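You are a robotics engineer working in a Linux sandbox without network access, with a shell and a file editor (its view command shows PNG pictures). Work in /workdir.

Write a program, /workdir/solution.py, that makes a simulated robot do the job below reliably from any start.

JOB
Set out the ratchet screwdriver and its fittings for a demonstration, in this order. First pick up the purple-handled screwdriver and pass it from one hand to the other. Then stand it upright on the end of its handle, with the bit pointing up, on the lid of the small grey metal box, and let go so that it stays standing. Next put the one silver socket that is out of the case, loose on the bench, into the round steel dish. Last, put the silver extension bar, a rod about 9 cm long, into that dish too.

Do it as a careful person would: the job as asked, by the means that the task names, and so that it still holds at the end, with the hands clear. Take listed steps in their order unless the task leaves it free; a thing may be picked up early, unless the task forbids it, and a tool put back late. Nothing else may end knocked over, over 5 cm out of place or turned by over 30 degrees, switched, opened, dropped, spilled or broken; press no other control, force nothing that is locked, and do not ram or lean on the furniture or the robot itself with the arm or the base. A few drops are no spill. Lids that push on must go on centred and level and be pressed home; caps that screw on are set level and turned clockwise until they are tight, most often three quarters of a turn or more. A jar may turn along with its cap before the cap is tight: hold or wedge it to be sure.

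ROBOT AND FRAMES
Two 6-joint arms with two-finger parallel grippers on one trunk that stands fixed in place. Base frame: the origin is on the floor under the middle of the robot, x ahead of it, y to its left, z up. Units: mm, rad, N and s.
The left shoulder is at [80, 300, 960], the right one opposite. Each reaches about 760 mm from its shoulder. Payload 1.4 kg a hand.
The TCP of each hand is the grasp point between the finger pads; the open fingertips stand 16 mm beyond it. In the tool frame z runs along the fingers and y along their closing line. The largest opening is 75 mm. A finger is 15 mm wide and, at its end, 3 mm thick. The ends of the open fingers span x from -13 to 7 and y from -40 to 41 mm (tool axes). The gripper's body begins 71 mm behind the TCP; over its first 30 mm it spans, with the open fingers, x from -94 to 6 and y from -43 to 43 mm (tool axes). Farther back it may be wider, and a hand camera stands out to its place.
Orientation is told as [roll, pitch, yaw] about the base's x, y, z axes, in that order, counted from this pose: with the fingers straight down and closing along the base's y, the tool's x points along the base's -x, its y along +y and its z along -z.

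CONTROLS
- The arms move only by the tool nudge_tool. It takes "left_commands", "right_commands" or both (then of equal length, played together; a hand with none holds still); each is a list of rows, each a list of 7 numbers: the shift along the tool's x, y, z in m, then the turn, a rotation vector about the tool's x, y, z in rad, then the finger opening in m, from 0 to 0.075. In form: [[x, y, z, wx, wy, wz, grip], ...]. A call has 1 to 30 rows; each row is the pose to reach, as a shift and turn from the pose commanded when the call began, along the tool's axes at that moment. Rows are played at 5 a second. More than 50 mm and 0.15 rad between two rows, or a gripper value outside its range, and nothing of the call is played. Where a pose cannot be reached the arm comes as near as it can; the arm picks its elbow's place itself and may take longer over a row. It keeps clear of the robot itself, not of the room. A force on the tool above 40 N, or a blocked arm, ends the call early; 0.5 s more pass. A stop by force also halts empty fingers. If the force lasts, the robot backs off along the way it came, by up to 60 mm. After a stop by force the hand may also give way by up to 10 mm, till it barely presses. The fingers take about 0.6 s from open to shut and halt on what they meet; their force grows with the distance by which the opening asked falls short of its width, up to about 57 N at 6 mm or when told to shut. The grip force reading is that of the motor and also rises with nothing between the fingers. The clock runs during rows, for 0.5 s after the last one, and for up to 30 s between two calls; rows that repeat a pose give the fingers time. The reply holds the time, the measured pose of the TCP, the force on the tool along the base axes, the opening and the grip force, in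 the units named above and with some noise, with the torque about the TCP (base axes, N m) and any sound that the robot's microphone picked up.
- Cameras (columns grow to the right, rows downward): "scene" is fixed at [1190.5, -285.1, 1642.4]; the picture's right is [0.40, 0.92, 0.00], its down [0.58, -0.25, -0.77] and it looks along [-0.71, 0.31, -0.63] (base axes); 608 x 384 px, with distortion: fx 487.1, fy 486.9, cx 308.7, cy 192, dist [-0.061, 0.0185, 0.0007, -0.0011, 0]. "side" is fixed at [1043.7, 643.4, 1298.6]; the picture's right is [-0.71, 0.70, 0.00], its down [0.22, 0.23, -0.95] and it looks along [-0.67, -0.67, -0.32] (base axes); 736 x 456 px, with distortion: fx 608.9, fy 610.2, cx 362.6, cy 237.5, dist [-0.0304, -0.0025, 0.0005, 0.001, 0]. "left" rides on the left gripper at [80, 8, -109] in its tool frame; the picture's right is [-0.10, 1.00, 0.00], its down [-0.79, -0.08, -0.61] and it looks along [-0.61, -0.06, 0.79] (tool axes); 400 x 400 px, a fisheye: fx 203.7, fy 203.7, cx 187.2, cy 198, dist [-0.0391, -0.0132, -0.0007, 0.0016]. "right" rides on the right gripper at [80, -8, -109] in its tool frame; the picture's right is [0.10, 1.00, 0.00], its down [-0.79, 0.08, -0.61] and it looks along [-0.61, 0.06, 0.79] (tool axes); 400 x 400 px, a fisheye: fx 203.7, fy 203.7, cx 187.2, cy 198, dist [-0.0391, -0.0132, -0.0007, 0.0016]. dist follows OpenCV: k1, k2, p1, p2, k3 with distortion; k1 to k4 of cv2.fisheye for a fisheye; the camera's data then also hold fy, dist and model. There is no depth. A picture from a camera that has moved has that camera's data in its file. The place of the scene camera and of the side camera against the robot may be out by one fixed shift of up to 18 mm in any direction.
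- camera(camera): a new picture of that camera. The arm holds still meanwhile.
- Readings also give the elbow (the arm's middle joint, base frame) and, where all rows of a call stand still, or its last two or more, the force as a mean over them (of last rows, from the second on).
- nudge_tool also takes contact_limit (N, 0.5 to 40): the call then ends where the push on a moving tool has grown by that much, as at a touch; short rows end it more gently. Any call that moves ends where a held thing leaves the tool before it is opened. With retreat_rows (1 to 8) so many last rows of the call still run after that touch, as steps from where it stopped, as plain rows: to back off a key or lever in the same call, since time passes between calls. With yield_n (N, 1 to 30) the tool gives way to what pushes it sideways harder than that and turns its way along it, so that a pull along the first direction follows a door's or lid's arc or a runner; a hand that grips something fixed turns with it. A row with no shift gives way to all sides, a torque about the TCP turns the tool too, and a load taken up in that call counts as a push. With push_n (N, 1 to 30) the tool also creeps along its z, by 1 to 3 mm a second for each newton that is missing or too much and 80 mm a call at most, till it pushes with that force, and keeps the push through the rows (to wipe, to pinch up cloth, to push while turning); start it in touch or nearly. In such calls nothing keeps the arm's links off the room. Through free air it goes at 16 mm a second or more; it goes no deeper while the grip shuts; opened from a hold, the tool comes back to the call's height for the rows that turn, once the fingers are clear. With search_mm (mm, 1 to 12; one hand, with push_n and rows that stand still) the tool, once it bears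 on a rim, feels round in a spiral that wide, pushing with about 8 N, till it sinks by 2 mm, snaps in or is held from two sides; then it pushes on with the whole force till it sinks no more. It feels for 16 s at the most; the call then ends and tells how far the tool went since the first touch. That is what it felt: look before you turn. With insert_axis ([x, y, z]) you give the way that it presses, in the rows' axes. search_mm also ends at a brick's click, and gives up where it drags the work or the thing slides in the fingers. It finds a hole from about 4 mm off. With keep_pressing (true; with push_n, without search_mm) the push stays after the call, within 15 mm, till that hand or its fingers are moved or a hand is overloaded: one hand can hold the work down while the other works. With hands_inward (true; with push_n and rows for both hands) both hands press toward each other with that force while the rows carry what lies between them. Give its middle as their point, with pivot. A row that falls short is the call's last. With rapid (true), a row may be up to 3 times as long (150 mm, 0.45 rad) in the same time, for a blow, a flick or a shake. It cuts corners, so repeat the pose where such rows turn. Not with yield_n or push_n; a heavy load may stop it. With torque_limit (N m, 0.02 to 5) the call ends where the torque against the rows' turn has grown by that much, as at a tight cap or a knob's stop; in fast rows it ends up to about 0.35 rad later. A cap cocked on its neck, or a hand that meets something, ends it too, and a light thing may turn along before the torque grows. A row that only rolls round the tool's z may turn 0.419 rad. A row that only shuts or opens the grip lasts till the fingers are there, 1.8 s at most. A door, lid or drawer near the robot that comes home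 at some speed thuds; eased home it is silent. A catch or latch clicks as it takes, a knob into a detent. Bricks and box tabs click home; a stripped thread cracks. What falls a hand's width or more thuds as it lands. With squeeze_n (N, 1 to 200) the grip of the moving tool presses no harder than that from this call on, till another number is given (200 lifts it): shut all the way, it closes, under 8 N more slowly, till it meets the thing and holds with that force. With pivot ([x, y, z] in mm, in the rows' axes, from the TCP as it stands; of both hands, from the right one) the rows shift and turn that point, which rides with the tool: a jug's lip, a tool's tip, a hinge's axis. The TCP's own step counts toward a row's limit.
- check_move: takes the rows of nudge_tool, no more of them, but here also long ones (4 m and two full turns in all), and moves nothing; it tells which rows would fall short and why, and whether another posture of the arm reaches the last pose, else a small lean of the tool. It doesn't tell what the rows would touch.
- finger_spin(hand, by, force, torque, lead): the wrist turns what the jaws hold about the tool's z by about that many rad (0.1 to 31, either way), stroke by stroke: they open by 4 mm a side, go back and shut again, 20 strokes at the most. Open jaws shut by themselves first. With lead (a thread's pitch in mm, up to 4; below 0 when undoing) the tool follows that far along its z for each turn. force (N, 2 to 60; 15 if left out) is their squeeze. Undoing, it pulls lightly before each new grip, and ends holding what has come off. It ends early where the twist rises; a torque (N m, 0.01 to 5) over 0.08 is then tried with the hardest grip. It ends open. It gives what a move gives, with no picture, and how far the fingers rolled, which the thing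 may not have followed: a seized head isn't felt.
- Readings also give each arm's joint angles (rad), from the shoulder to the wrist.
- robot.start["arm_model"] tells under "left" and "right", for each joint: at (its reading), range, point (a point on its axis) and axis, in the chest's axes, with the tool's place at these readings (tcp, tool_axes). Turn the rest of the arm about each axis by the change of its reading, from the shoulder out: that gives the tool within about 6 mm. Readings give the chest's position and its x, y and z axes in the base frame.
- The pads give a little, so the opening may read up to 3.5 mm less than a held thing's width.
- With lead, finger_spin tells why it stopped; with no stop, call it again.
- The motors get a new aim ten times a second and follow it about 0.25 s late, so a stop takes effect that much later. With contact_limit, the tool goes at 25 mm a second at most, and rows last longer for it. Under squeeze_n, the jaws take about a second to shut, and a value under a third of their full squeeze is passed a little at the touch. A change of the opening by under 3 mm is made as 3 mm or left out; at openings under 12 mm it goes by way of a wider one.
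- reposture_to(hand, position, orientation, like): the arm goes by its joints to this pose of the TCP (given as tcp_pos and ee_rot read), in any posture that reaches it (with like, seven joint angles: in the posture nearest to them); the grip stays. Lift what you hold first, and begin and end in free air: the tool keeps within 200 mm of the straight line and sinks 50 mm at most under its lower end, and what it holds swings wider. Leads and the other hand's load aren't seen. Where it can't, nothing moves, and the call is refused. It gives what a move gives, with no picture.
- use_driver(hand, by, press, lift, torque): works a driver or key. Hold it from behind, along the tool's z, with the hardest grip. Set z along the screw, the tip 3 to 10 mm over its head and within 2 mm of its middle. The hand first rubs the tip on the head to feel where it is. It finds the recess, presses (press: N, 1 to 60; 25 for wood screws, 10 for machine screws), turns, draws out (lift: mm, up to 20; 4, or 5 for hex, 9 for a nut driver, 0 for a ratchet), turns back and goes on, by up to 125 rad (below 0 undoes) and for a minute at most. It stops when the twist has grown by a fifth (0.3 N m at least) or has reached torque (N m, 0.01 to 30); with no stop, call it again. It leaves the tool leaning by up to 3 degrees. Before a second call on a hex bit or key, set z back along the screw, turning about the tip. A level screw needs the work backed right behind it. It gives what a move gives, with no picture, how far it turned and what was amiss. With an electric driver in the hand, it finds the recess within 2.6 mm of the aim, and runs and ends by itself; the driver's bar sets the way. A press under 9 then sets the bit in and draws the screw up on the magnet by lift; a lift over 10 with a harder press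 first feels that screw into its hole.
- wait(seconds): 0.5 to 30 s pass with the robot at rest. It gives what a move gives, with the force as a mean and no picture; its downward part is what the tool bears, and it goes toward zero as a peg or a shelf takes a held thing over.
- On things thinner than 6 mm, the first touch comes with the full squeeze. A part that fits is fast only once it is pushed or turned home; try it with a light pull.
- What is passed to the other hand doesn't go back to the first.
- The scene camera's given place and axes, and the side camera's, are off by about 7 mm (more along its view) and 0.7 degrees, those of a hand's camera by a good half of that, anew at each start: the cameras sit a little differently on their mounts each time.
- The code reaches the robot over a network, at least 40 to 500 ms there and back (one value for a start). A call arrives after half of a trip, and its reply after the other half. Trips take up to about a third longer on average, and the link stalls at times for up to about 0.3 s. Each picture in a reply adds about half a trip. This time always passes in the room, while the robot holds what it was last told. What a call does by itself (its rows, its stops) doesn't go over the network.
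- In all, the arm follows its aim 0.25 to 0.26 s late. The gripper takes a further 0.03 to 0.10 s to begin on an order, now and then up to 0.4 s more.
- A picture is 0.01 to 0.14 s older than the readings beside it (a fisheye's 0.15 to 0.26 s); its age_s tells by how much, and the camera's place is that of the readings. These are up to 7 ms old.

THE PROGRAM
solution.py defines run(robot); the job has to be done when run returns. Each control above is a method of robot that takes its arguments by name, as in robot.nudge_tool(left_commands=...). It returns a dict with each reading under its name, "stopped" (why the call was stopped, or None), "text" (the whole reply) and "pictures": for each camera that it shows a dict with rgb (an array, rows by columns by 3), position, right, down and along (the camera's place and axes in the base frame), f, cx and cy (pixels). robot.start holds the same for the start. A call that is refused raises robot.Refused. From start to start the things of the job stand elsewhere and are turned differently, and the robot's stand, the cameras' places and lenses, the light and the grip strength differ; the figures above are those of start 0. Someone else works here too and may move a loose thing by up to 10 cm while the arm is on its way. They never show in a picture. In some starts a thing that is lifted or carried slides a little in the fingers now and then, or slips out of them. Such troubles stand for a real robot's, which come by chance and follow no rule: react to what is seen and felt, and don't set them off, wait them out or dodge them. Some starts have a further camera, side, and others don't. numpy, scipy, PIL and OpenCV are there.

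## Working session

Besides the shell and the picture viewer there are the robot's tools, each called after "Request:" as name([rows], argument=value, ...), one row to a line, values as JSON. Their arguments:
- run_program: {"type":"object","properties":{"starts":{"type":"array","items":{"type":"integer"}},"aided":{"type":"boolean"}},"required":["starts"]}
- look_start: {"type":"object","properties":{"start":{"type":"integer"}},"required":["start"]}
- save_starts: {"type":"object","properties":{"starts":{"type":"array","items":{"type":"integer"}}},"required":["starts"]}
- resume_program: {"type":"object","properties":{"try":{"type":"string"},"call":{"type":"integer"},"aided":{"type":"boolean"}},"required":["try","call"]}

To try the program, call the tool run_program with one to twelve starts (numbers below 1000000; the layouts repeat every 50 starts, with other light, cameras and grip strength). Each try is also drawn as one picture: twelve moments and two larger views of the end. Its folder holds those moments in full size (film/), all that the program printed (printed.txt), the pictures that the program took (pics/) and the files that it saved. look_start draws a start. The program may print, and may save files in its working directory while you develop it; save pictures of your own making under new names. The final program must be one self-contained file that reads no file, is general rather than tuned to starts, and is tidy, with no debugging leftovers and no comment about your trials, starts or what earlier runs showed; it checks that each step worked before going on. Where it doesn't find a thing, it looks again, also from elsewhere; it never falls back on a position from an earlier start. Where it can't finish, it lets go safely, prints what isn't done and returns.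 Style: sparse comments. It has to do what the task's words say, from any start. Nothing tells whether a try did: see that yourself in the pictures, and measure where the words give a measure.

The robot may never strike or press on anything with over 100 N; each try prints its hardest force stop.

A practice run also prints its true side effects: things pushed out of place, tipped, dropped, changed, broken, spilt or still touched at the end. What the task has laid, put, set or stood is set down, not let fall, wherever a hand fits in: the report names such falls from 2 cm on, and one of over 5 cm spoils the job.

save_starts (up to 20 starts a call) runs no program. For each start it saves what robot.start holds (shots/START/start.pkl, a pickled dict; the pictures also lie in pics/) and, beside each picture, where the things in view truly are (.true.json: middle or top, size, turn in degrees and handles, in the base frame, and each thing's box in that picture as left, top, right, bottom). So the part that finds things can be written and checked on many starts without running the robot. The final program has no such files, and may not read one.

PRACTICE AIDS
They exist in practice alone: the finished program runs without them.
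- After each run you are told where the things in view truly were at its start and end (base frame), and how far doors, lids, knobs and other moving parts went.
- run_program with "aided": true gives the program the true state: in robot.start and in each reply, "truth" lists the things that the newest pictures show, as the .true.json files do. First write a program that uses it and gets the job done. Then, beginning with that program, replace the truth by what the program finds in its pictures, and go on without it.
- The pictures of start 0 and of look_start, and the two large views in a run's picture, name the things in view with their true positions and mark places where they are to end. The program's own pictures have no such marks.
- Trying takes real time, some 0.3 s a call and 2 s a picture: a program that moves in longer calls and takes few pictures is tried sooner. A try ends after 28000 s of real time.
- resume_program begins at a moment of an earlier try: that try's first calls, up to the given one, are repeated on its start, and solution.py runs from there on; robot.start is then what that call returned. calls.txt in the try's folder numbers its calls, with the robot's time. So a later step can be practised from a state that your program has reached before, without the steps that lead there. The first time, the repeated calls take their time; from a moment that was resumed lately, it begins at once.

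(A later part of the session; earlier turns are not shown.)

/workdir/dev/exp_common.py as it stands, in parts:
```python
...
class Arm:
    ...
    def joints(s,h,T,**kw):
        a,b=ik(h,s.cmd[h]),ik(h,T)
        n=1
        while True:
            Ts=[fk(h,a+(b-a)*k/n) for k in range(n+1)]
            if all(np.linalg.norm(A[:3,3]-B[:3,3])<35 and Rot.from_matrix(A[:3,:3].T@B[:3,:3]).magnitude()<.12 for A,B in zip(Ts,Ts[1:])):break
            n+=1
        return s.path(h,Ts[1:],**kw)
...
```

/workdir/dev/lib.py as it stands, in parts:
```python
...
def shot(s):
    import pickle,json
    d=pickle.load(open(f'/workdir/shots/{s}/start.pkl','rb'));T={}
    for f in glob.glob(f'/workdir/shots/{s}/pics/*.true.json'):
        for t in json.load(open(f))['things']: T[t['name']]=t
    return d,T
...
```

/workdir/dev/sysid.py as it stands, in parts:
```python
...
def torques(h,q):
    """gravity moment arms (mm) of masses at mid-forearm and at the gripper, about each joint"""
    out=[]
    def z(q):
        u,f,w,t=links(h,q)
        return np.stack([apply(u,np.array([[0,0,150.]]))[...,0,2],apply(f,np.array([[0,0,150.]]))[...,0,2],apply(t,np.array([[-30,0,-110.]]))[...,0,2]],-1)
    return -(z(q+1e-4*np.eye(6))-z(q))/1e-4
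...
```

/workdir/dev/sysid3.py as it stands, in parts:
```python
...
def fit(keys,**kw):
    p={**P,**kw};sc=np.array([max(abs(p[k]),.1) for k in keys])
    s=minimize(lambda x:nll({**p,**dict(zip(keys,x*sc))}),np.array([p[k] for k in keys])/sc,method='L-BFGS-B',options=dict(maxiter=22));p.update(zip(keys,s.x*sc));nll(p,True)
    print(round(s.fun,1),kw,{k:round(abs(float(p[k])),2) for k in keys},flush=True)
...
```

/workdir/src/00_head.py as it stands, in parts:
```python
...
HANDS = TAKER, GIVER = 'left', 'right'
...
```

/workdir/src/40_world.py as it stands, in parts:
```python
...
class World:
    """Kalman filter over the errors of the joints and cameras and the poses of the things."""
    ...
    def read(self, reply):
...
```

```bash
cd /workdir; cat dev/debug.py dev/est.py dev/sysid3.py dev/sysid_data.py dev/sysid2.py; cat dev/build.sh dev/ed.py dev/lib.py; ls runs
```

```text
# ================= dev-only logging =================
import pickle, time, traceback
np.set_printoptions(precision=1, suppress=True, linewidth=200)
_NAMES={'box':'die-cast box','dish':'steel parts dish','socket':'thirteen millimetre socket','bar':'extension bar','driver':'ratchet screwdriver'}
def _truepose(name,T):
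    n=_NAMES[name]
    if n not in T: return None
    t=T[n];c=np.array(t['centre'])
    if name=='box': return pose([*c[:2],900],about(Z,np.radians(t['yaw'])))
    if name=='dish': return pose([*c[:2],900])
    if name=='socket': return pose([*c[:2],np.mean(t['foot_top_z'])])
    if name=='bar': return pose(c)
    if 'cross-head bit' in T: d=unit(np.array(T['cross-head bit']['centre'])-c)
    elif 'ratchet collar' in T: d=unit(np.array(T['ratchet collar']['axis']))
    else: return None
    return pose(c-53.5*d,aligning(Z,d))
class _Spy:
    def __init__(s,robot):
        s.r=robot;s.start=robot.start;s.Refused=robot.Refused;s.log=[('start',{},dict(robot.start))];s.truth={t['name']:t for t in robot.start.get('truth',[])};s.t=0
    def __getattr__(s,name):
        def call(**kw):
            try: r=getattr(s.r,name)(**kw)
            except s.Refused as e:
                print('   REFUSED',name,e);s.log.append((name,kw,str(e)));raise
            s.log.append((name,kw,dict(r)));s.t=r.get('time',s.t)
            if name=='camera': s.truth={t['name']:t for t in r.get('truth',[])}
            extra=[l for l in r['text'].split('\n') if l and not l.startswith(('time','left_','right_','chest','left joints','right joints','taken'))]
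            if extra or r['stopped']: print('   TEXT',r['stopped'],extra)
            return r
        return call
_depth=[0]
def _trace(cls,name):
    f=getattr(cls,name)
    def g(self,*a,**k):
        print(' '*_depth[0]+f'[{len(self.robot.log)-1} t{self.robot.t:.0f}] {name}',*[x for x in a if isinstance(x,str)])
        _depth[0]+=1
        try: return f(self,*a,**k)
        finally: _depth[0]-=1
    setattr(cls,name,g)
for _n,_f in list(vars(Job).items()):
    if callable(_f) and _n not in('__init__','persist','confirm','feel','park','glance','feasible','standing','stowed'): _trace(Job,_n)
def _wrapmove(name):
    f=getattr(Rig,name)
    def g(self,hand,tool,*a,**k):
        n=len(self.robot.log);r=f(self,hand,tool,*a,**k);e=twist_to(tool,self.world.tool(hand))
        print(' '*_depth[0]+f'. {name} {hand} x{len(self.robot.log)-n} to',tool[:3,3].round(),'err',e[:3],np.degrees(e[3:]),'lag',np.degrees(self.lag[hand]),'w',self.world.opening[hand],'F',np.array(self.reply[hand+'_wrist_force']).round());return r
    setattr(Rig,name,g)
_wrapmove('travel');_wrapmove('slide')
_clasp=Rig.clasp
def _g(self,hand,opening):
    _clasp(self,hand,opening);print(' '*_depth[0]+f'. clasp {hand} {opening:.0f} -> {self.world.opening[hand]}')
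Rig.clasp=_g
_locate=World.locate;_seen={}
def _loc(self,view,name,search):
    m=_locate(self,view,name,search);_seen[name]=m;return m
World.locate=_loc
_look=Rig.look
def _g(self,camera,names,*a,**k):
    _seen.clear();t0=time.process_time();r=_look(self,camera,names,*a,**k);line=' '*_depth[0]+f'o {len(self.robot.log)-1} {camera}'
    for n,m in _seen.items():
        line+=f' | {n} {m:.2f}'
        if n in self.world.things:
            T=self.world.thing(n);U=_truepose(n,self.robot.truth)
            if U is None: line+=' @'+str(T[:3,3].round())
            else: line+=' '+str(T[:3,3]-U[:3,3])
            if n=='driver' and T[2,2]>.9: line+=' tilt'+str(np.degrees(T[:2,2]))+(' true'+str(np.degrees(U[:2,2]))+' z%.1f'%U[2,3] if U is not None else '')
    print(line,'%.1fs'%(time.process_time()-t0));self.robot.worlds.append((len(self.robot.log)-1,camera,copy.deepcopy(vars(self.world))));return r
Rig.look=_g
def _wrapplan(name):
    f=globals()[name]
    def g(*a,**k):
        _depth[0]+=100
        try: r=f(*a,**k)
        finally: _depth[0]-=100
        if _depth[0]<100:
            with np.printoptions(precision=2): print(' '*_depth[0]+f'* {name}',*[(x[:3,3] if isinstance(x,np.ndarray) and x.shape==(4,4) else round(x,1) if isinstance(x,float) else x) for x in r])
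        return r
    globals()[name]=g
for _n in [n for n in globals() if n.startswith('plan_')]: _wrapplan(_n)
_ops=[];_main=[None];_in=[0]
def _wrapop(name):
    f=getattr(World,name)
    def g(self,*a):
        if _main[0] is None: _main[0]=self
        if self is _main[0] and not _in[0]: _ops.append((name,len(_spy[0].log)-1,[x.name if isinstance(x,View) else None if isinstance(x,dict) else x for x in a]))
        _in[0]+=1
        try: return f(self,*a)
        finally: _in[0]-=1
    setattr(World,name,g)
for _n in('read','calibrate','register','locate','grip','loosen','put','forget'): _wrapop(_n)
_spy=[None]
_run=run
def run(robot):
    spy=_Spy(robot);spy.worlds=[];_spy[0]=spy;_main[0]=None;_ops.clear()
    import io,contextlib,sys
    buf=io.StringIO();real=sys.stdout
    try:
        with contextlib.redirect_stdout(buf):
            try: _run(spy)
            except Exception: print('CRASH',traceback.format_exc())
    finally:
        text=buf.getvalue();open('trace.txt','w').write(text)
        print('\n'.join(l for l in text.split('\n') if l.startswith(('Trouble','Not done','CRASH')) or 'REFUSED' in l)[:700]);print('calls',len(spy.log),'t',spy.t)
        if type(robot).__name__!='Fake': pickle.dump((spy.log,spy.worlds),open('log.pkl','wb'));pickle.dump(_ops,open('ops.pkl','wb'))
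# usage: est.py NAME RUN.. -> replay World ops with the current source, print matches and errors for NAME
exec(open('dev/lib.py').read())
import pickle
def replay(run,hook=None):
    d=sorted(glob.glob(f'/workdir/runs/{run}*'))[0];log=pickle.load(open(d+'/log.pkl','rb'))[0];ops=pickle.load(open(d+'/ops.pkl','rb'))
    w=World();view=None;vi=None;out=[]
    for op,i,a in ops:
        r=log[i][2]
        if op=='read': w.read(r)
        elif op in('calibrate','locate','register'):
            if vi!=(i,a[0]): view=View(a[0],r['pictures'][a[0]]);vi=(i,a[0])
            if op!='locate': getattr(w,op)(view)
            elif a[1] in w.things or a[2]:
                truth={t['name']:t for t in r.get('truth',[])};U=truepose(a[1],truth)
                if hook: hook(w,view,a[1],U,i)
                m=w.locate(view,a[1],a[2]);T=w.thing(a[1]) if a[1] in w.things else None
                share=view.trace(OUTLINES[a[1]],T)[4] if T is not None else 0
                out.append(dict(i=i,cam=a[0],name=a[1],m=m,share=share,T=T,U=U,held=w.holder.get(a[1]),search=a[2]))
        elif op in('put','forget') or a[0] in w.things: getattr(w,op)(*a)
    return out
if __name__=='__main__':
    name=sys.argv[1]
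    for run in sys.argv[2:]:
        print(run)
        for o in replay(run):
            if o['name']==name and o['share']>.2:
                s=f"{o['i']:4d} {o['cam']:5s} {o['held'] or '-':5s} m {o['m']:.2f} sh {o['share']:.2f}"
                if o['U'] is not None:
                    s+=f" e {(o['T'][:3,3]-o['U'][:3,3]).round(1)}"
                    if name=='driver': s+=f" ax {np.degrees(o['T'][:3,2]-o['U'][:3,2]).round(1)}"
                print(s)
src=open('dev/sysid2.py').read().split('D=[build')[0].replace("return (L@y[...,None]).ravel(),{k:(lambda A:A@A.T)((L@v).reshape(6*n,-1)) for k,v in T.items()}","return (L@y[...,None]).ravel(),{k:(L@v).reshape(6*n,-1) for k,v in T.items()}")
exec(src)
from scipy.optimize import minimize
np.set_printoptions(precision=2,suppress=True,linewidth=200)
D=[(h,*build(h,l),l[0]['Q'][0]) for run,h,l in G];r=np.radians(1)
def Jh(h,q): return (forward(h,q+1e-5*np.eye(6))[:,:3,3]-forward(h,q)[:3,3]).T/1e-5
def design(h,A,q0,p):
    q=q0 if p.get('start') else inverse(h,facing([p['hx'],p['hy']*SIDE[h],p['hz']],0,p['hp']))
    off=A['off']/np.array([.9,1.2,1,2.1,1.5,2])-p['k']*A['base']/4@Jh(h,q)*r
    return np.hstack([off*[p[f'o{i}'] for i in range(6)],A['mt']/4*[p['mx'],p['mx'],p['mz']],A['mr']/.35*p['mr'],A['base']/4*[p['bx'],p['bx'],p['bz']],A['tilt']/.5*p['tilt'],A['link']/2*p['link'],A['grav']/.7*p['grav'],A['back']/.17*p['back'],A['white']/.2*p['white'],A['walk']/.4*p['walk']]),off
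def nll(p,show=False):
    t=0;F=0;g=0
    for h,y,A,q0 in D:
        J,off=design(h,A,q0,p);S=J@J.T+p['noise']**2*np.eye(len(y));c=np.linalg.cholesky(S)
        s=SIDE[h];M=np.hstack([off*[s,1,1,1,s,s],A['mt']/4*[1,s,1],A['base']/4,A['tilt']/.5*[s,1],A['grav'][:,1:]/.7])[:,:p.get('means',0)]
        z=np.linalg.solve(c,np.c_[y,M]);t+=.5*z[:,0]@z[:,0]+np.log(np.diag(c)).sum();F=F+z[:,1:].T@z[:,1:];g=g+z[:,1:].T@z[:,0]
    if p.get('means'):
        F=F+np.eye(len(F))/4;m=np.linalg.solve(F,g);t-=.5*g@m
        if show: print('means',m,'\n   sd',np.sqrt(np.diag(inv(F))))
    return t
P=dict(noise=.87,o0=.7,o1=1,o2=1,o3=2.3,o4=1.5,o5=2,mx=3,mz=6,mr=.35,bx=4,bz=4,tilt=.4,link=1,grav=.35,back=.05,white=.05,walk=.05,k=1,hx=300,hy=300,hz=885,hp=0)
def fit(keys,**kw):
    p={**P,**kw};sc=np.array([max(abs(p[k]),.1) for k in keys])
    s=minimize(lambda x:nll({**p,**dict(zip(keys,x*sc))}),np.array([p[k] for k in keys])/sc,method='L-BFGS-B',options=dict(maxiter=22));p.update(zip(keys,s.x*sc));nll(p,True)
    print(round(s.fun,1),kw,{k:round(abs(float(p[k])),2) for k in keys},flush=True)
if __name__=='m':
    fit(['bx','bz'],k=0);fit(['bx','bz']);fit(['bx','bz'],start=1);fit(['bx','bz','k','hp','hx']);fit(['bx','bz','k','hp','hx'],means=19)
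    fit(['noise','o0','o1','o2','o3','o4','o5','mx','mz','mr','bx','bz','tilt','link','grav','back','white','walk'],means=19)
    fit(['noise','o0','o1','o2','o3','o4','o5','mx','mz','mr','bx','bz','back','white','walk'],tilt=0,link=0,grav=0,means=12)
# true hand-camera poses (from true things) with information, for each aided run -> /tmp/sysid_RUN.pkl
exec(open('dev/lib.py').read())
import pickle
def joint_fit(view,w,TT,start):
    C=start.copy();C0=view.camera.copy()
    for lim in(12,6,4,4):
        H=np.diag([1/30**2]*3+[1/.1**2]*3);g=H@twist_to(C,start);ms={}
        for n,T in TT.items():
            w.screen(view,n,w.thing(n));view.camera=C
            U,I,m=view.fit(OUTLINES[n],T,doubt(lim*.6,lim*.2),T,lim)
            if m<MATCH[n]+.08: continue
            ms[n]=m;J=-np.eye(6);J[:3,3:]=skew(T[:3,3]-C[:3,3])
            t=np.linalg.solve(I+1e-3*inv(doubt(lim*.6,lim*.2)),(I+inv(doubt(lim*.6,lim*.2)))@twist_to(T,U))
            I=inv(inv(I+1e-6*np.eye(6))+fit_noise(view,n,T));H+=J.T@I@J;g+=J.T@I@t
        C=twisted(C,np.linalg.solve(H,g))
    return C,H,ms
for d in sys.argv[1:]:
    log,worlds=pickle.load(open(d+'/log.pkl','rb'));out=[];W=World();Q={h:[] for h in HANDS};known={}
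    at={i:(c,v) for i,c,v in worlds if c in HANDS}
    for i,(n,kw,r) in enumerate(log):
        if isinstance(r,str): continue
        if 'time' in r:
            W.read(r)
            for h in HANDS: Q[h].append(W.joints[h])
        if i and i in at:
            c,v=at[i];w=World();vars(w).update(v);view=View(c,r['pictures'][c]);view.camera=C0=w.camera(view,w.state)
            T={t['name']:t for t in r['truth']}
            TT={n:truepose(n,T) for n in OUTLINES if n in w.things and n not in w.holder and truepose(n,T) is not None}
            TT={n:U for n,U in TT.items() if np.linalg.norm(U[:3,3]-w.thing(n)[:3,3])<35 and (n in('box','dish','driver') or U[2,3]<916)}
            if not TT: continue
            start=shifted(C0,np.median([U[:3,3]-w.thing(n)[:3,3] for n,U in TT.items()],0))
            C,H,ms=joint_fit(view,w,TT,start)
            if len(ms)>1: out.append(dict(i=i,h=c,C=C,H=H,ms=ms,stated=view.stated,Q=np.array(Q[c]),held=w.held_by(c),eye=w.state[SLOT[c+' eye']],F=None))
    pickle.dump(out,open('/tmp/sysid_'+d.split('/')[-1]+'.pkl','wb'));print(d,len(out),flush=True)
__name__='m';exec(open('dev/sysid.py').read())
# linear-Gaussian evidence for extra error terms
def build(h,l):
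    q=np.array([a['q'] for a in l]);M=np.array([a['M'] for a in l])
    x0=least_squares(res,np.zeros(36),loss='soft_l1',args=(h,l,(0,0,0,0)),x_scale=np.r_[[.01]*6,[3]*3,[.01]*27],max_nfev=25).x
    E=pose(x0[6:9],turn(x0[9:12]));cam=forward(h,q+x0[:6])@M@E
    d=lambda c2:np.array([twist_to(a,b) for a,b in zip(cam,c2)])/1e-4
    Jq=np.stack([d(forward(h,q+x0[:6]+1e-4*e)@M@E) for e in np.eye(6)],-1)
    Jm=np.stack([d(cam@pose(1e-4*e[:3],turn(1e-4*e[3:]))) for e in np.eye(6)],-1)
    B=pose(BASES[h]);Jb=np.stack([d(B@pose(1e-4*e[:3],turn(1e-4*e[3:]))@inv(B)@cam) for e in np.eye(6)],-1)
    fr=links(h,q);Jl=np.stack([np.c_[f[:,:3,2],np.zeros((len(q),3))] for f in fr[:3]],-1)
    y=np.array([twist_to(c,a['C']) for c,a in zip(cam,l)])+Jq@x0[:6]+Jm@x0[6:12]
    L=np.array([a['L'] for a in l]);dd=np.array([a['d'] for a in l]);tq=np.array([a['tq'] for a in l]);r=np.radians(1)
    T=dict(off=Jq*r*[.9,1.2,1,2.1,1.5,2],mt=Jm[...,:3]*4,mr=Jm[...,3:]*r*.35,base=Jb[...,:3]*4,tilt=Jb[...,3:5]*r*.5,link=Jl*2,
      scale=Jq*(q-[0,.4,1.5,.5,0,0])[:,None]*r*.7,sin1=np.concatenate([Jq*f(q)[:,None] for f in(np.sin,np.cos)],-1)*r*.7,
      sin2=np.concatenate([Jq*f(2*q)[:,None] for f in(np.sin,np.cos)],-1)*r*.4,sin4=np.concatenate([Jq*f(4*q)[:,None] for f in(np.sin,np.cos)],-1)*r*.25,
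      grav=Jq*tq[:,None]*r*.7,back=Jq*dd[:,None]*r*.17)
    n=len(l);W=np.zeros((n,6,6*n))
    for k in range(n): W[k,:,6*k:6*k+6]=Jq[k]*r*.2
    T['white']=W
    cum=np.array([np.abs(np.diff(a['Q'],axis=0)).sum(0) for a in l]);step=np.sqrt(np.diff(cum,axis=0,prepend=0).clip(0));W=np.zeros((n,6,6*n))
    for k in range(n):
        for j in range(k+1): W[k,:,6*j:6*j+6]=Jq[k]*r*.4*step[j]
    T['walk']=W
    return (L@y[...,None]).ravel(),{k:(lambda A:A@A.T)((L@v).reshape(6*n,-1)) for k,v in T.items()}
D=[build(h,l) for run,h,l in G];pickle.dump(D,open('/tmp/D.pkl','wb'))
def nll(s,per=False):
    t=[]
    for y,K in D:
        S=np.eye(len(y))*s.get('noise',1)**2+sum(K[k]*v**2 for k,v in s.items() if k in K);c=np.linalg.cholesky(S);z=np.linalg.solve(c,y);t.append(.5*z@z+np.log(np.diag(c)).sum())
    return t if per else sum(t)
from scipy.optimize import minimize
def fit(keys):
    r=minimize(lambda x:nll(dict(zip(keys,x))),np.ones(len(keys)),method='L-BFGS-B',options=dict(maxiter=25));return r.fun,dict(zip(keys,np.abs(r.x).round(2).tolist()))
base=['noise','off','mt','mr'];print(fit(base))
for k in('base','tilt','link','scale','sin1','sin2','sin4','grav','back','white','walk'): print(k,fit(base+[k]),flush=True)
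print(fit(['noise',*D[0][1]]))
#!/bin/bash
cd /workdir
if [ "$1" = final ]; then cat src/*.py > solution.py; else cat src/*.py dev/debug.py > solution.py; fi
python3 -c "import ast;ast.parse(open('/workdir/solution.py').read())" && wc -l solution.py
def sub(path,a,b):
    path='/workdir/src/'+path if '/' not in path else path
    s=open(path).read();assert s.count(a)==1,(path,s.count(a),a);open(path,'w').write(s.replace(a,b))
def between(path,a,b,new):
    path='/workdir/src/'+path if '/' not in path else path
    s=open(path).read();i=s.index(a);j=s.index(b,i+1) if b else len(s);open(path,'w').write(s[:i]+new+s[j:])
import glob,sys
sys.path.insert(0,'/workdir/dev')
for _f in sorted(glob.glob('/workdir/src/*.py')): exec(compile(open(_f).read(),_f,'exec'))
np.set_printoptions(precision=2,suppress=True,linewidth=170)
def draw(view,outline,T,im=None,k=2,col=(0,255,0)):
    if im is None: im=cv2.resize(view.lens['rgb'][:,:,::-1],None,fx=k,fy=k,interpolation=cv2.INTER_CUBIC)
    for u in view.trace(outline,T)[0]: cv2.circle(im,tuple(((u+.5)*k-.5).round().astype(int)),1 if k>3 else 0,col,-1)
    return im
def sheet(ims,cols,path):
    ims=list(ims)
    while len(ims)%cols: ims.append(np.zeros_like(ims[0]))
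    cv2.imwrite(path,np.vstack([np.hstack(ims[i:i+cols]) for i in range(0,len(ims),cols)]))
def truepose(name,T):
    n={'box':'die-cast box','dish':'steel parts dish','socket':'thirteen millimetre socket','bar':'extension bar','driver':'ratchet screwdriver'}[name]
    if n not in T: return None
    t=T[n];c=np.array(t['centre'])
    if name=='box': return pose([*c[:2],900],about(Z,np.radians(t['yaw'])))
    if name=='dish': return pose([*c[:2],900])
    if name=='socket': return pose([*c[:2],np.mean(t['foot_top_z'])])
    if name=='bar': return lying(*c,np.radians(t['yaw']+90),np.radians(90-t['tilt']))
    if 'cross-head bit' in T: d=unit(np.array(T['cross-head bit']['centre'])-c)
    elif 'ratchet collar' in T: d=unit(np.array(T['ratchet collar']['axis']))
    else: return None
    return pose(c-53.5*d,aligning(Z,d))


def shot(s):
    import pickle,json
    d=pickle.load(open(f'/workdir/shots/{s}/start.pkl','rb'));T={}
    for f in glob.glob(f'/workdir/shots/{s}/pics/*.true.json'):
        for t in json.load(open(f))['things']: T[t['name']]=t
    return d,T
def scatter(x,y,c,xl,yl,title,S=300):
    im=np.full((S,S,3),255,np.uint8);f=lambda a,b:(int((a-xl[0])/(xl[1]-xl[0])*S),int(S-(b-yl[0])/(yl[1]-yl[0])*S))
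    cv2.line(im,f(xl[0],0),f(xl[1],0),(190,)*3);cv2.line(im,f(0,yl[0]),f(0,yl[1]),(190,)*3);cv2.line(im,f(-9,-9),f(9,9),(220,)*3)
    cols=cv2.applyColorMap(np.uint8(np.clip(c,0,1)*255)[:,None],cv2.COLORMAP_JET)[:,0]
    for a,b,k in zip(x,y,cols): cv2.circle(im,f(a,b),1,tuple(map(int,k)),-1)
    cv2.putText(im,f'{title} {xl}{yl}',(3,12),0,.38,(0,0,0));cv2.rectangle(im,(0,0),(S-1,S-1),(0,0,0));return im
003_start0
004_start4
005_start4
006_start0
006_start15
006_start27
006_start9
007_start4
008_start4
009_start4
010_start0
010_start15
010_start25
010_start4
011_start1
011_start15
011_start25
012_start15
012_start2
012_start3
013_start3
013_start5
013_start6
013_start7
013_start8
013_start9
014_start3
016_start12
016_start14
016_start18
016_start25
016_start3
016_start7
```

```bash
cd /workdir; cat dev/sysid.py; ls /tmp/sysid_* | head -40
```

```text
exec(open('dev/lib.py').read())
import pickle
from scipy.optimize import least_squares
def torques(h,q):
    """gravity moment arms (mm) of masses at mid-forearm and at the gripper, about each joint"""
    out=[]
    def z(q):
        u,f,w,t=links(h,q)
        return np.stack([apply(u,np.array([[0,0,150.]]))[...,0,2],apply(f,np.array([[0,0,150.]]))[...,0,2],apply(t,np.array([[-30,0,-110.]]))[...,0,2]],-1)
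    return -(z(q+1e-4*np.eye(6))-z(q))/1e-4
G=[]
for f in sorted(glob.glob('/tmp/sysid_0*.pkl')):
    L=pickle.load(open(f,'rb'))
    for h in HANDS:
        l=[x for x in L if x['h']==h]
        if len(l)<7: continue
        for x in l:
            x['q']=x['Q'][-1];d=np.zeros(6)
            for a,b in zip(x['Q'],x['Q'][1:]): d=np.clip(d+(b-a)/.01,-1,1)
            x['d']=d;x['tq']=torques(h,x['q'])@[.4,.5,1.]/np.array([1,700,500,200,100,30])
            x['M']=inv(forward(h,x['q']))@x['stated']
            x['L']=np.linalg.cholesky(inv(inv(x['H'])+doubt(.7,.15))).T
        G.append((f[11:-4],h,l))
def resid(h,l,x,use):
    q=np.array([a['q'] for a in l]);d=np.array([a['d'] for a in l]);tq=np.array([a['tq'] for a in l])
    dq=x[:6]+use[0]*x[12:18]*d+use[1]*x[18:24]*tq+use[2]*x[24:30]*np.tanh(tq*8)+use[3]*x[30:36]*(q-q.mean(0))
    cam=forward(h,q+dq)@np.array([a['M'] for a in l])@pose(x[6:9],turn(x[9:12]))
    return np.array([twist_to(c,a['C']) for c,a in zip(cam,l)])
def res(x,h,l,use):
    e=resid(h,l,x,use)
    return np.r_[np.concatenate([a['L']@v for a,v in zip(l,e)]),x[:6]/.04,x[6:9]/4,x[9:12]/.008,x[12:]/.02]
if __name__=='__main__':
    uses=[(0,0,0,0),(1,0,0,0),(0,1,0,0),(1,1,0,0),(1,1,1,0),(1,1,1,1)];tot=[];P=[]
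    for run,h,l in G:
        S=[least_squares(res,np.zeros(36),loss='soft_l1',args=(h,l,u),x_scale=np.r_[[.01]*6,[3]*3,[.01]*27],max_nfev=25) for u in uses]
        tot.append([2*s.cost/len(l) for s in S]);P.append([s.x for s in S]);x=np.degrees(S[3].x)
        print(run[:11],h[0],len(l),np.round(tot[-1],1),'dq',x[:6].round(1),'b',x[12:18].round(1),'c',x[18:24].round(1),flush=True)
    print(np.mean(tot,0));pickle.dump(P,open('/tmp/P.pkl','wb'));P=np.array(P)
    for k in range(len(uses)): print(uses[k],'\n mean',np.degrees(P[:,k][:,np.r_[:6,12:36]]).mean(0).round(1),'\n sd  ',np.degrees(P[:,k][:,np.r_[:6,12:36]]).std(0).round(1),P[:,k,6:9].mean(0),P[:,k,6:9].std(0))
/tmp/sysid_012_start15.pkl
/tmp/sysid_012_start2.pkl
/tmp/sysid_012_start3.pkl
/tmp/sysid_013_start3.pkl
/tmp/sysid_013_start5.pkl
/tmp/sysid_013_start6.pkl
/tmp/sysid_013_start8.pkl
/tmp/sysid_013_start9.pkl
/tmp/sysid_016_start12.pkl
/tmp/sysid_016_start14.pkl
/tmp/sysid_016_start18.pkl
/tmp/sysid_016_start25.pkl
/tmp/sysid_016_start3.pkl
/tmp/sysid_016_start7.pkl
```

```bash
cd /workdir
cat > dev/sysid4.py <<'E'
s0=open('dev/sysid.py').read().replace("torques(h,x['q'])@[.4,.5,1.]/np.array([1,700,500,200,100,30])","torques(h,x['q'])[:,2]/np.array([1,400,300,200,100,30])")
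open('/tmp/sysid_alt.py','w').write(s0)
s2=open('dev/sysid2.py').read().replace("dev/sysid.py","/tmp/sysid_alt.py");open('/tmp/sysid2_alt.py','w').write(s2)
s3=open('dev/sysid3.py').read().replace('dev/sysid2.py','/tmp/sysid2_alt.py').split("if __name__=='m'")[0]
exec(s3)
K=['o0','o1','o2','o3','o4','o5','mx','mz','mr','bx','bz','back','white','walk']
fit(K,tilt=0,link=0,grav=0,means=19,k=.91)
fit(K,tilt=0.2,link=0,grav=0,means=19,k=.91)
E
time OMP_NUM_THREADS=1 python3 dev/sysid4.py
```

```text
means [ 0.18  0.26  0.1   0.23  0.24  0.16 -0.04 -0.17 -2.69 -1.67  0.55  1.7   0.11 -0.56  0.43  0.01  0.2   1.02  0.39] 
   sd [0.07 0.1  0.23 0.49 0.25 0.36 0.44 0.41 0.84 0.9  0.33 0.66 0.03 0.04 0.06 0.19 0.19 0.12 0.12]
1696.8 {'tilt': 0, 'link': 0, 'grav': 0, 'means': 19, 'k': 0.91} {'o0': 0.31, 'o1': 0.01, 'o2': 0.0, 'o3': 2.64, 'o4': 1.3, 'o5': 1.88, 'mx': 2.1, 'mz': 4.78, 'mr': 0.34, 'bx': 1.37, 'bz': 0.0, 'back': 0.04, 'white': 0.0, 'walk': 0.05}
means [ 0.16  0.31  0.07  0.22  0.23  0.16  0.01 -0.17 -2.6  -1.67  0.55  1.42  0.12 -0.57  0.37  0.    0.32  0.98  0.35] 
   sd [0.07 0.1  0.23 0.49 0.25 0.35 0.43 0.4  0.86 0.9  0.32 0.65 0.05 0.06 0.06 0.19 0.19 0.12 0.12]
1686.0 {'tilt': 0.2, 'link': 0, 'grav': 0, 'means': 19, 'k': 0.91} {'o0': 0.33, 'o1': 0.0, 'o2': 0.12, 'o3': 2.64, 'o4': 1.33, 'o5': 1.88, 'mx': 2.01, 'mz': 4.88, 'mr': 0.33, 'bx': 1.38, 'bz': 0.0, 'back': 0.04, 'white': 0.0, 'walk': 0.03}
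real	0m30.516s
user	0m29.932s
sys	0m0.505s
```

```bash
cd /workdir; cat > /tmp/a.py <<'E'
exec(open('dev/lib.py').read())
import pickle
d,T=shot(0)
print(d['arm_model']['left'])
lo=[];
for f in sorted(glob.glob('runs/01[3-6]*/log.pkl')):
    log=pickle.load(open(f,'rb'))[0];w=World();Q=[]
    for n,kw,r in log:
        if not isinstance(r,str) and 'time' in r: w.read(r);Q+=[w.joints[h] for h in HANDS]
    Q=np.array(Q);print(f[5:17],Q.min(0),Q.max(0))
E
OMP_NUM_THREADS=1 python3 /tmp/a.py; cat dev/track.py
```

```text
{'at': [-0.00506, 0.13736, 0.0, 2.06228, 0.93742, 1.56172, -0.00611], 'range': [[-2.58309, 3.01942], [-1.53589, 2.05949], [0.0, 0.0], [0.03491, 3.05433], [-1.53589, 1.53589], [0.03491, 3.10669], [-2.05949, 2.05949]], 'point': [[60.0, 300.0, -40.9], [80.0, 300.1, 0.0], [80.0, 300.1, 0.0], [116.1, 300.3, 261.5], [349.6, 301.5, 165.9], [389.4, 301.7, 92.1], [350.0, 301.2, 56.6]], 'axis': [[0.0, 0.0, -1.0], [-0.0051, 1.0, 0.0], [0.0, 0.0, 0.0], [-0.0051, 1.0, 0.0], [-0.0051, 1.0, 0.0], [1.0, 0.0051, 0.0045], [-0.0046, 0.0091, 0.9999]], 'slides': [False, False, False, False, False, False, False], 'tcp': [306.6, 300.0, -74.6], 'tool_axes': [[-1.0, 0.0009, -0.0046], [0.001, 1.0, -0.0091], [0.0046, -0.0091, -0.9999]]}
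013_start3/l [-0.87 -0.28  0.39 -0.87 -0.72 -0.63] [1.06 1.19 2.44 1.45 0.9  1.18]
013_start5/l [-0.73 -0.33  0.51 -0.81 -0.85 -0.59] [1.05 1.07 2.5  1.46 0.98 0.86]
013_start6/l [-0.88 -0.27  0.49 -0.86 -1.14 -1.18] [1.08 1.18 2.44 1.44 0.73 1.2 ]
013_start7/l [-0.46 -0.29  0.42 -0.78 -0.91 -1.33] [1.28 1.23 2.46 1.45 0.95 1.05]
013_start8/l [-0.59 -0.29  0.42 -0.97 -0.89 -0.72] [0.9  1.17 2.52 1.46 0.93 0.78]
013_start9/l [-0.89 -0.28  0.57 -0.84 -0.95 -0.78] [0.89 0.99 2.48 1.45 0.92 1.09]
016_start12/ [-0.73 -0.29  0.46 -0.8  -0.93 -0.94] [1.03 1.18 2.46 1.46 0.99 1.52]
016_start14/ [-0.27 -0.42  0.5  -0.79 -0.83 -0.93] [1.07 1.07 2.49 1.46 0.93 0.79]
016_start18/ [-0.95 -0.32  0.51 -0.76 -1.07 -1.01] [0.64 1.2  2.26 1.53 0.95 1.15]
016_start25/ [-0.83 -0.49  0.49 -0.75 -1.06 -1.1 ] [0.66 1.16 2.49 1.48 1.01 0.81]
016_start3/l [-0.86 -0.28  0.55 -0.81 -0.93 -0.79] [0.91 1.28 2.45 1.45 0.89 1.3 ]
016_start7/l [-0.65 -0.35  0.35 -0.82 -0.85 -1.32] [1.15 1.01 2.49 1.45 1.01 0.96]
# usage: track.py RUN from to -> commanded vs measured joints per call
exec(open('dev/lib.py').read())
import pickle
def cmds(run):
    log=pickle.load(open(sorted(glob.glob(f'/workdir/runs/{run}*'))[0]+'/log.pkl','rb'))[0]
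    w=World();w.read(log[0][2]);aim={h:forward(h,w.joints[h]) for h in HANDS};out=[]
    for i,(n,kw,r) in enumerate(log):
        if n=='nudge_tool' and not isinstance(r,str):
            h=[k for k in HANDS if k+'_commands' in kw][0];rows=np.array(kw[h+'_commands']);q0=w.joints[h];c0=inverse(h,aim[h])
            path=aim[h]@pose(rows[:,:3]*1000,turn(rows[:,3:6]));aim[h]=path[-1];w.read(r)
            bad=r['stopped'] or 'out of reach' in r['text']
            out.append(dict(i=i,h=h,c0=c0,q0=q0,c=inverse(h,aim[h]),q=w.joints[h],path=inverse(h,path),F=np.array(r[h+'_wrist_force']),bad=bad,grip=rows[-1,6]))
            if bad:
                for k in HANDS:
                    if r['stopped'] or k==h: aim[k]=forward(k,w.joints[k])
    return out
if __name__=='__main__':
    a,b=int(sys.argv[2]),int(sys.argv[3])
    for o in cmds(sys.argv[1]):
        if a<=o['i']<=b:
            D=np.degrees;h=o['h']
            print(o['i'],h[0],len(o['path']),'dc',D(o['c']-o['c0']).round(1),'dq',D(o['q']-o['q0']).round(1),'lag',D(o['c']-o['q']).round(1),'z c/q',forward(h,o['c'])[2,3].round(1),forward(h,o['q'])[2,3].round(1),'q',D(o['q'][1:4]).round())
```

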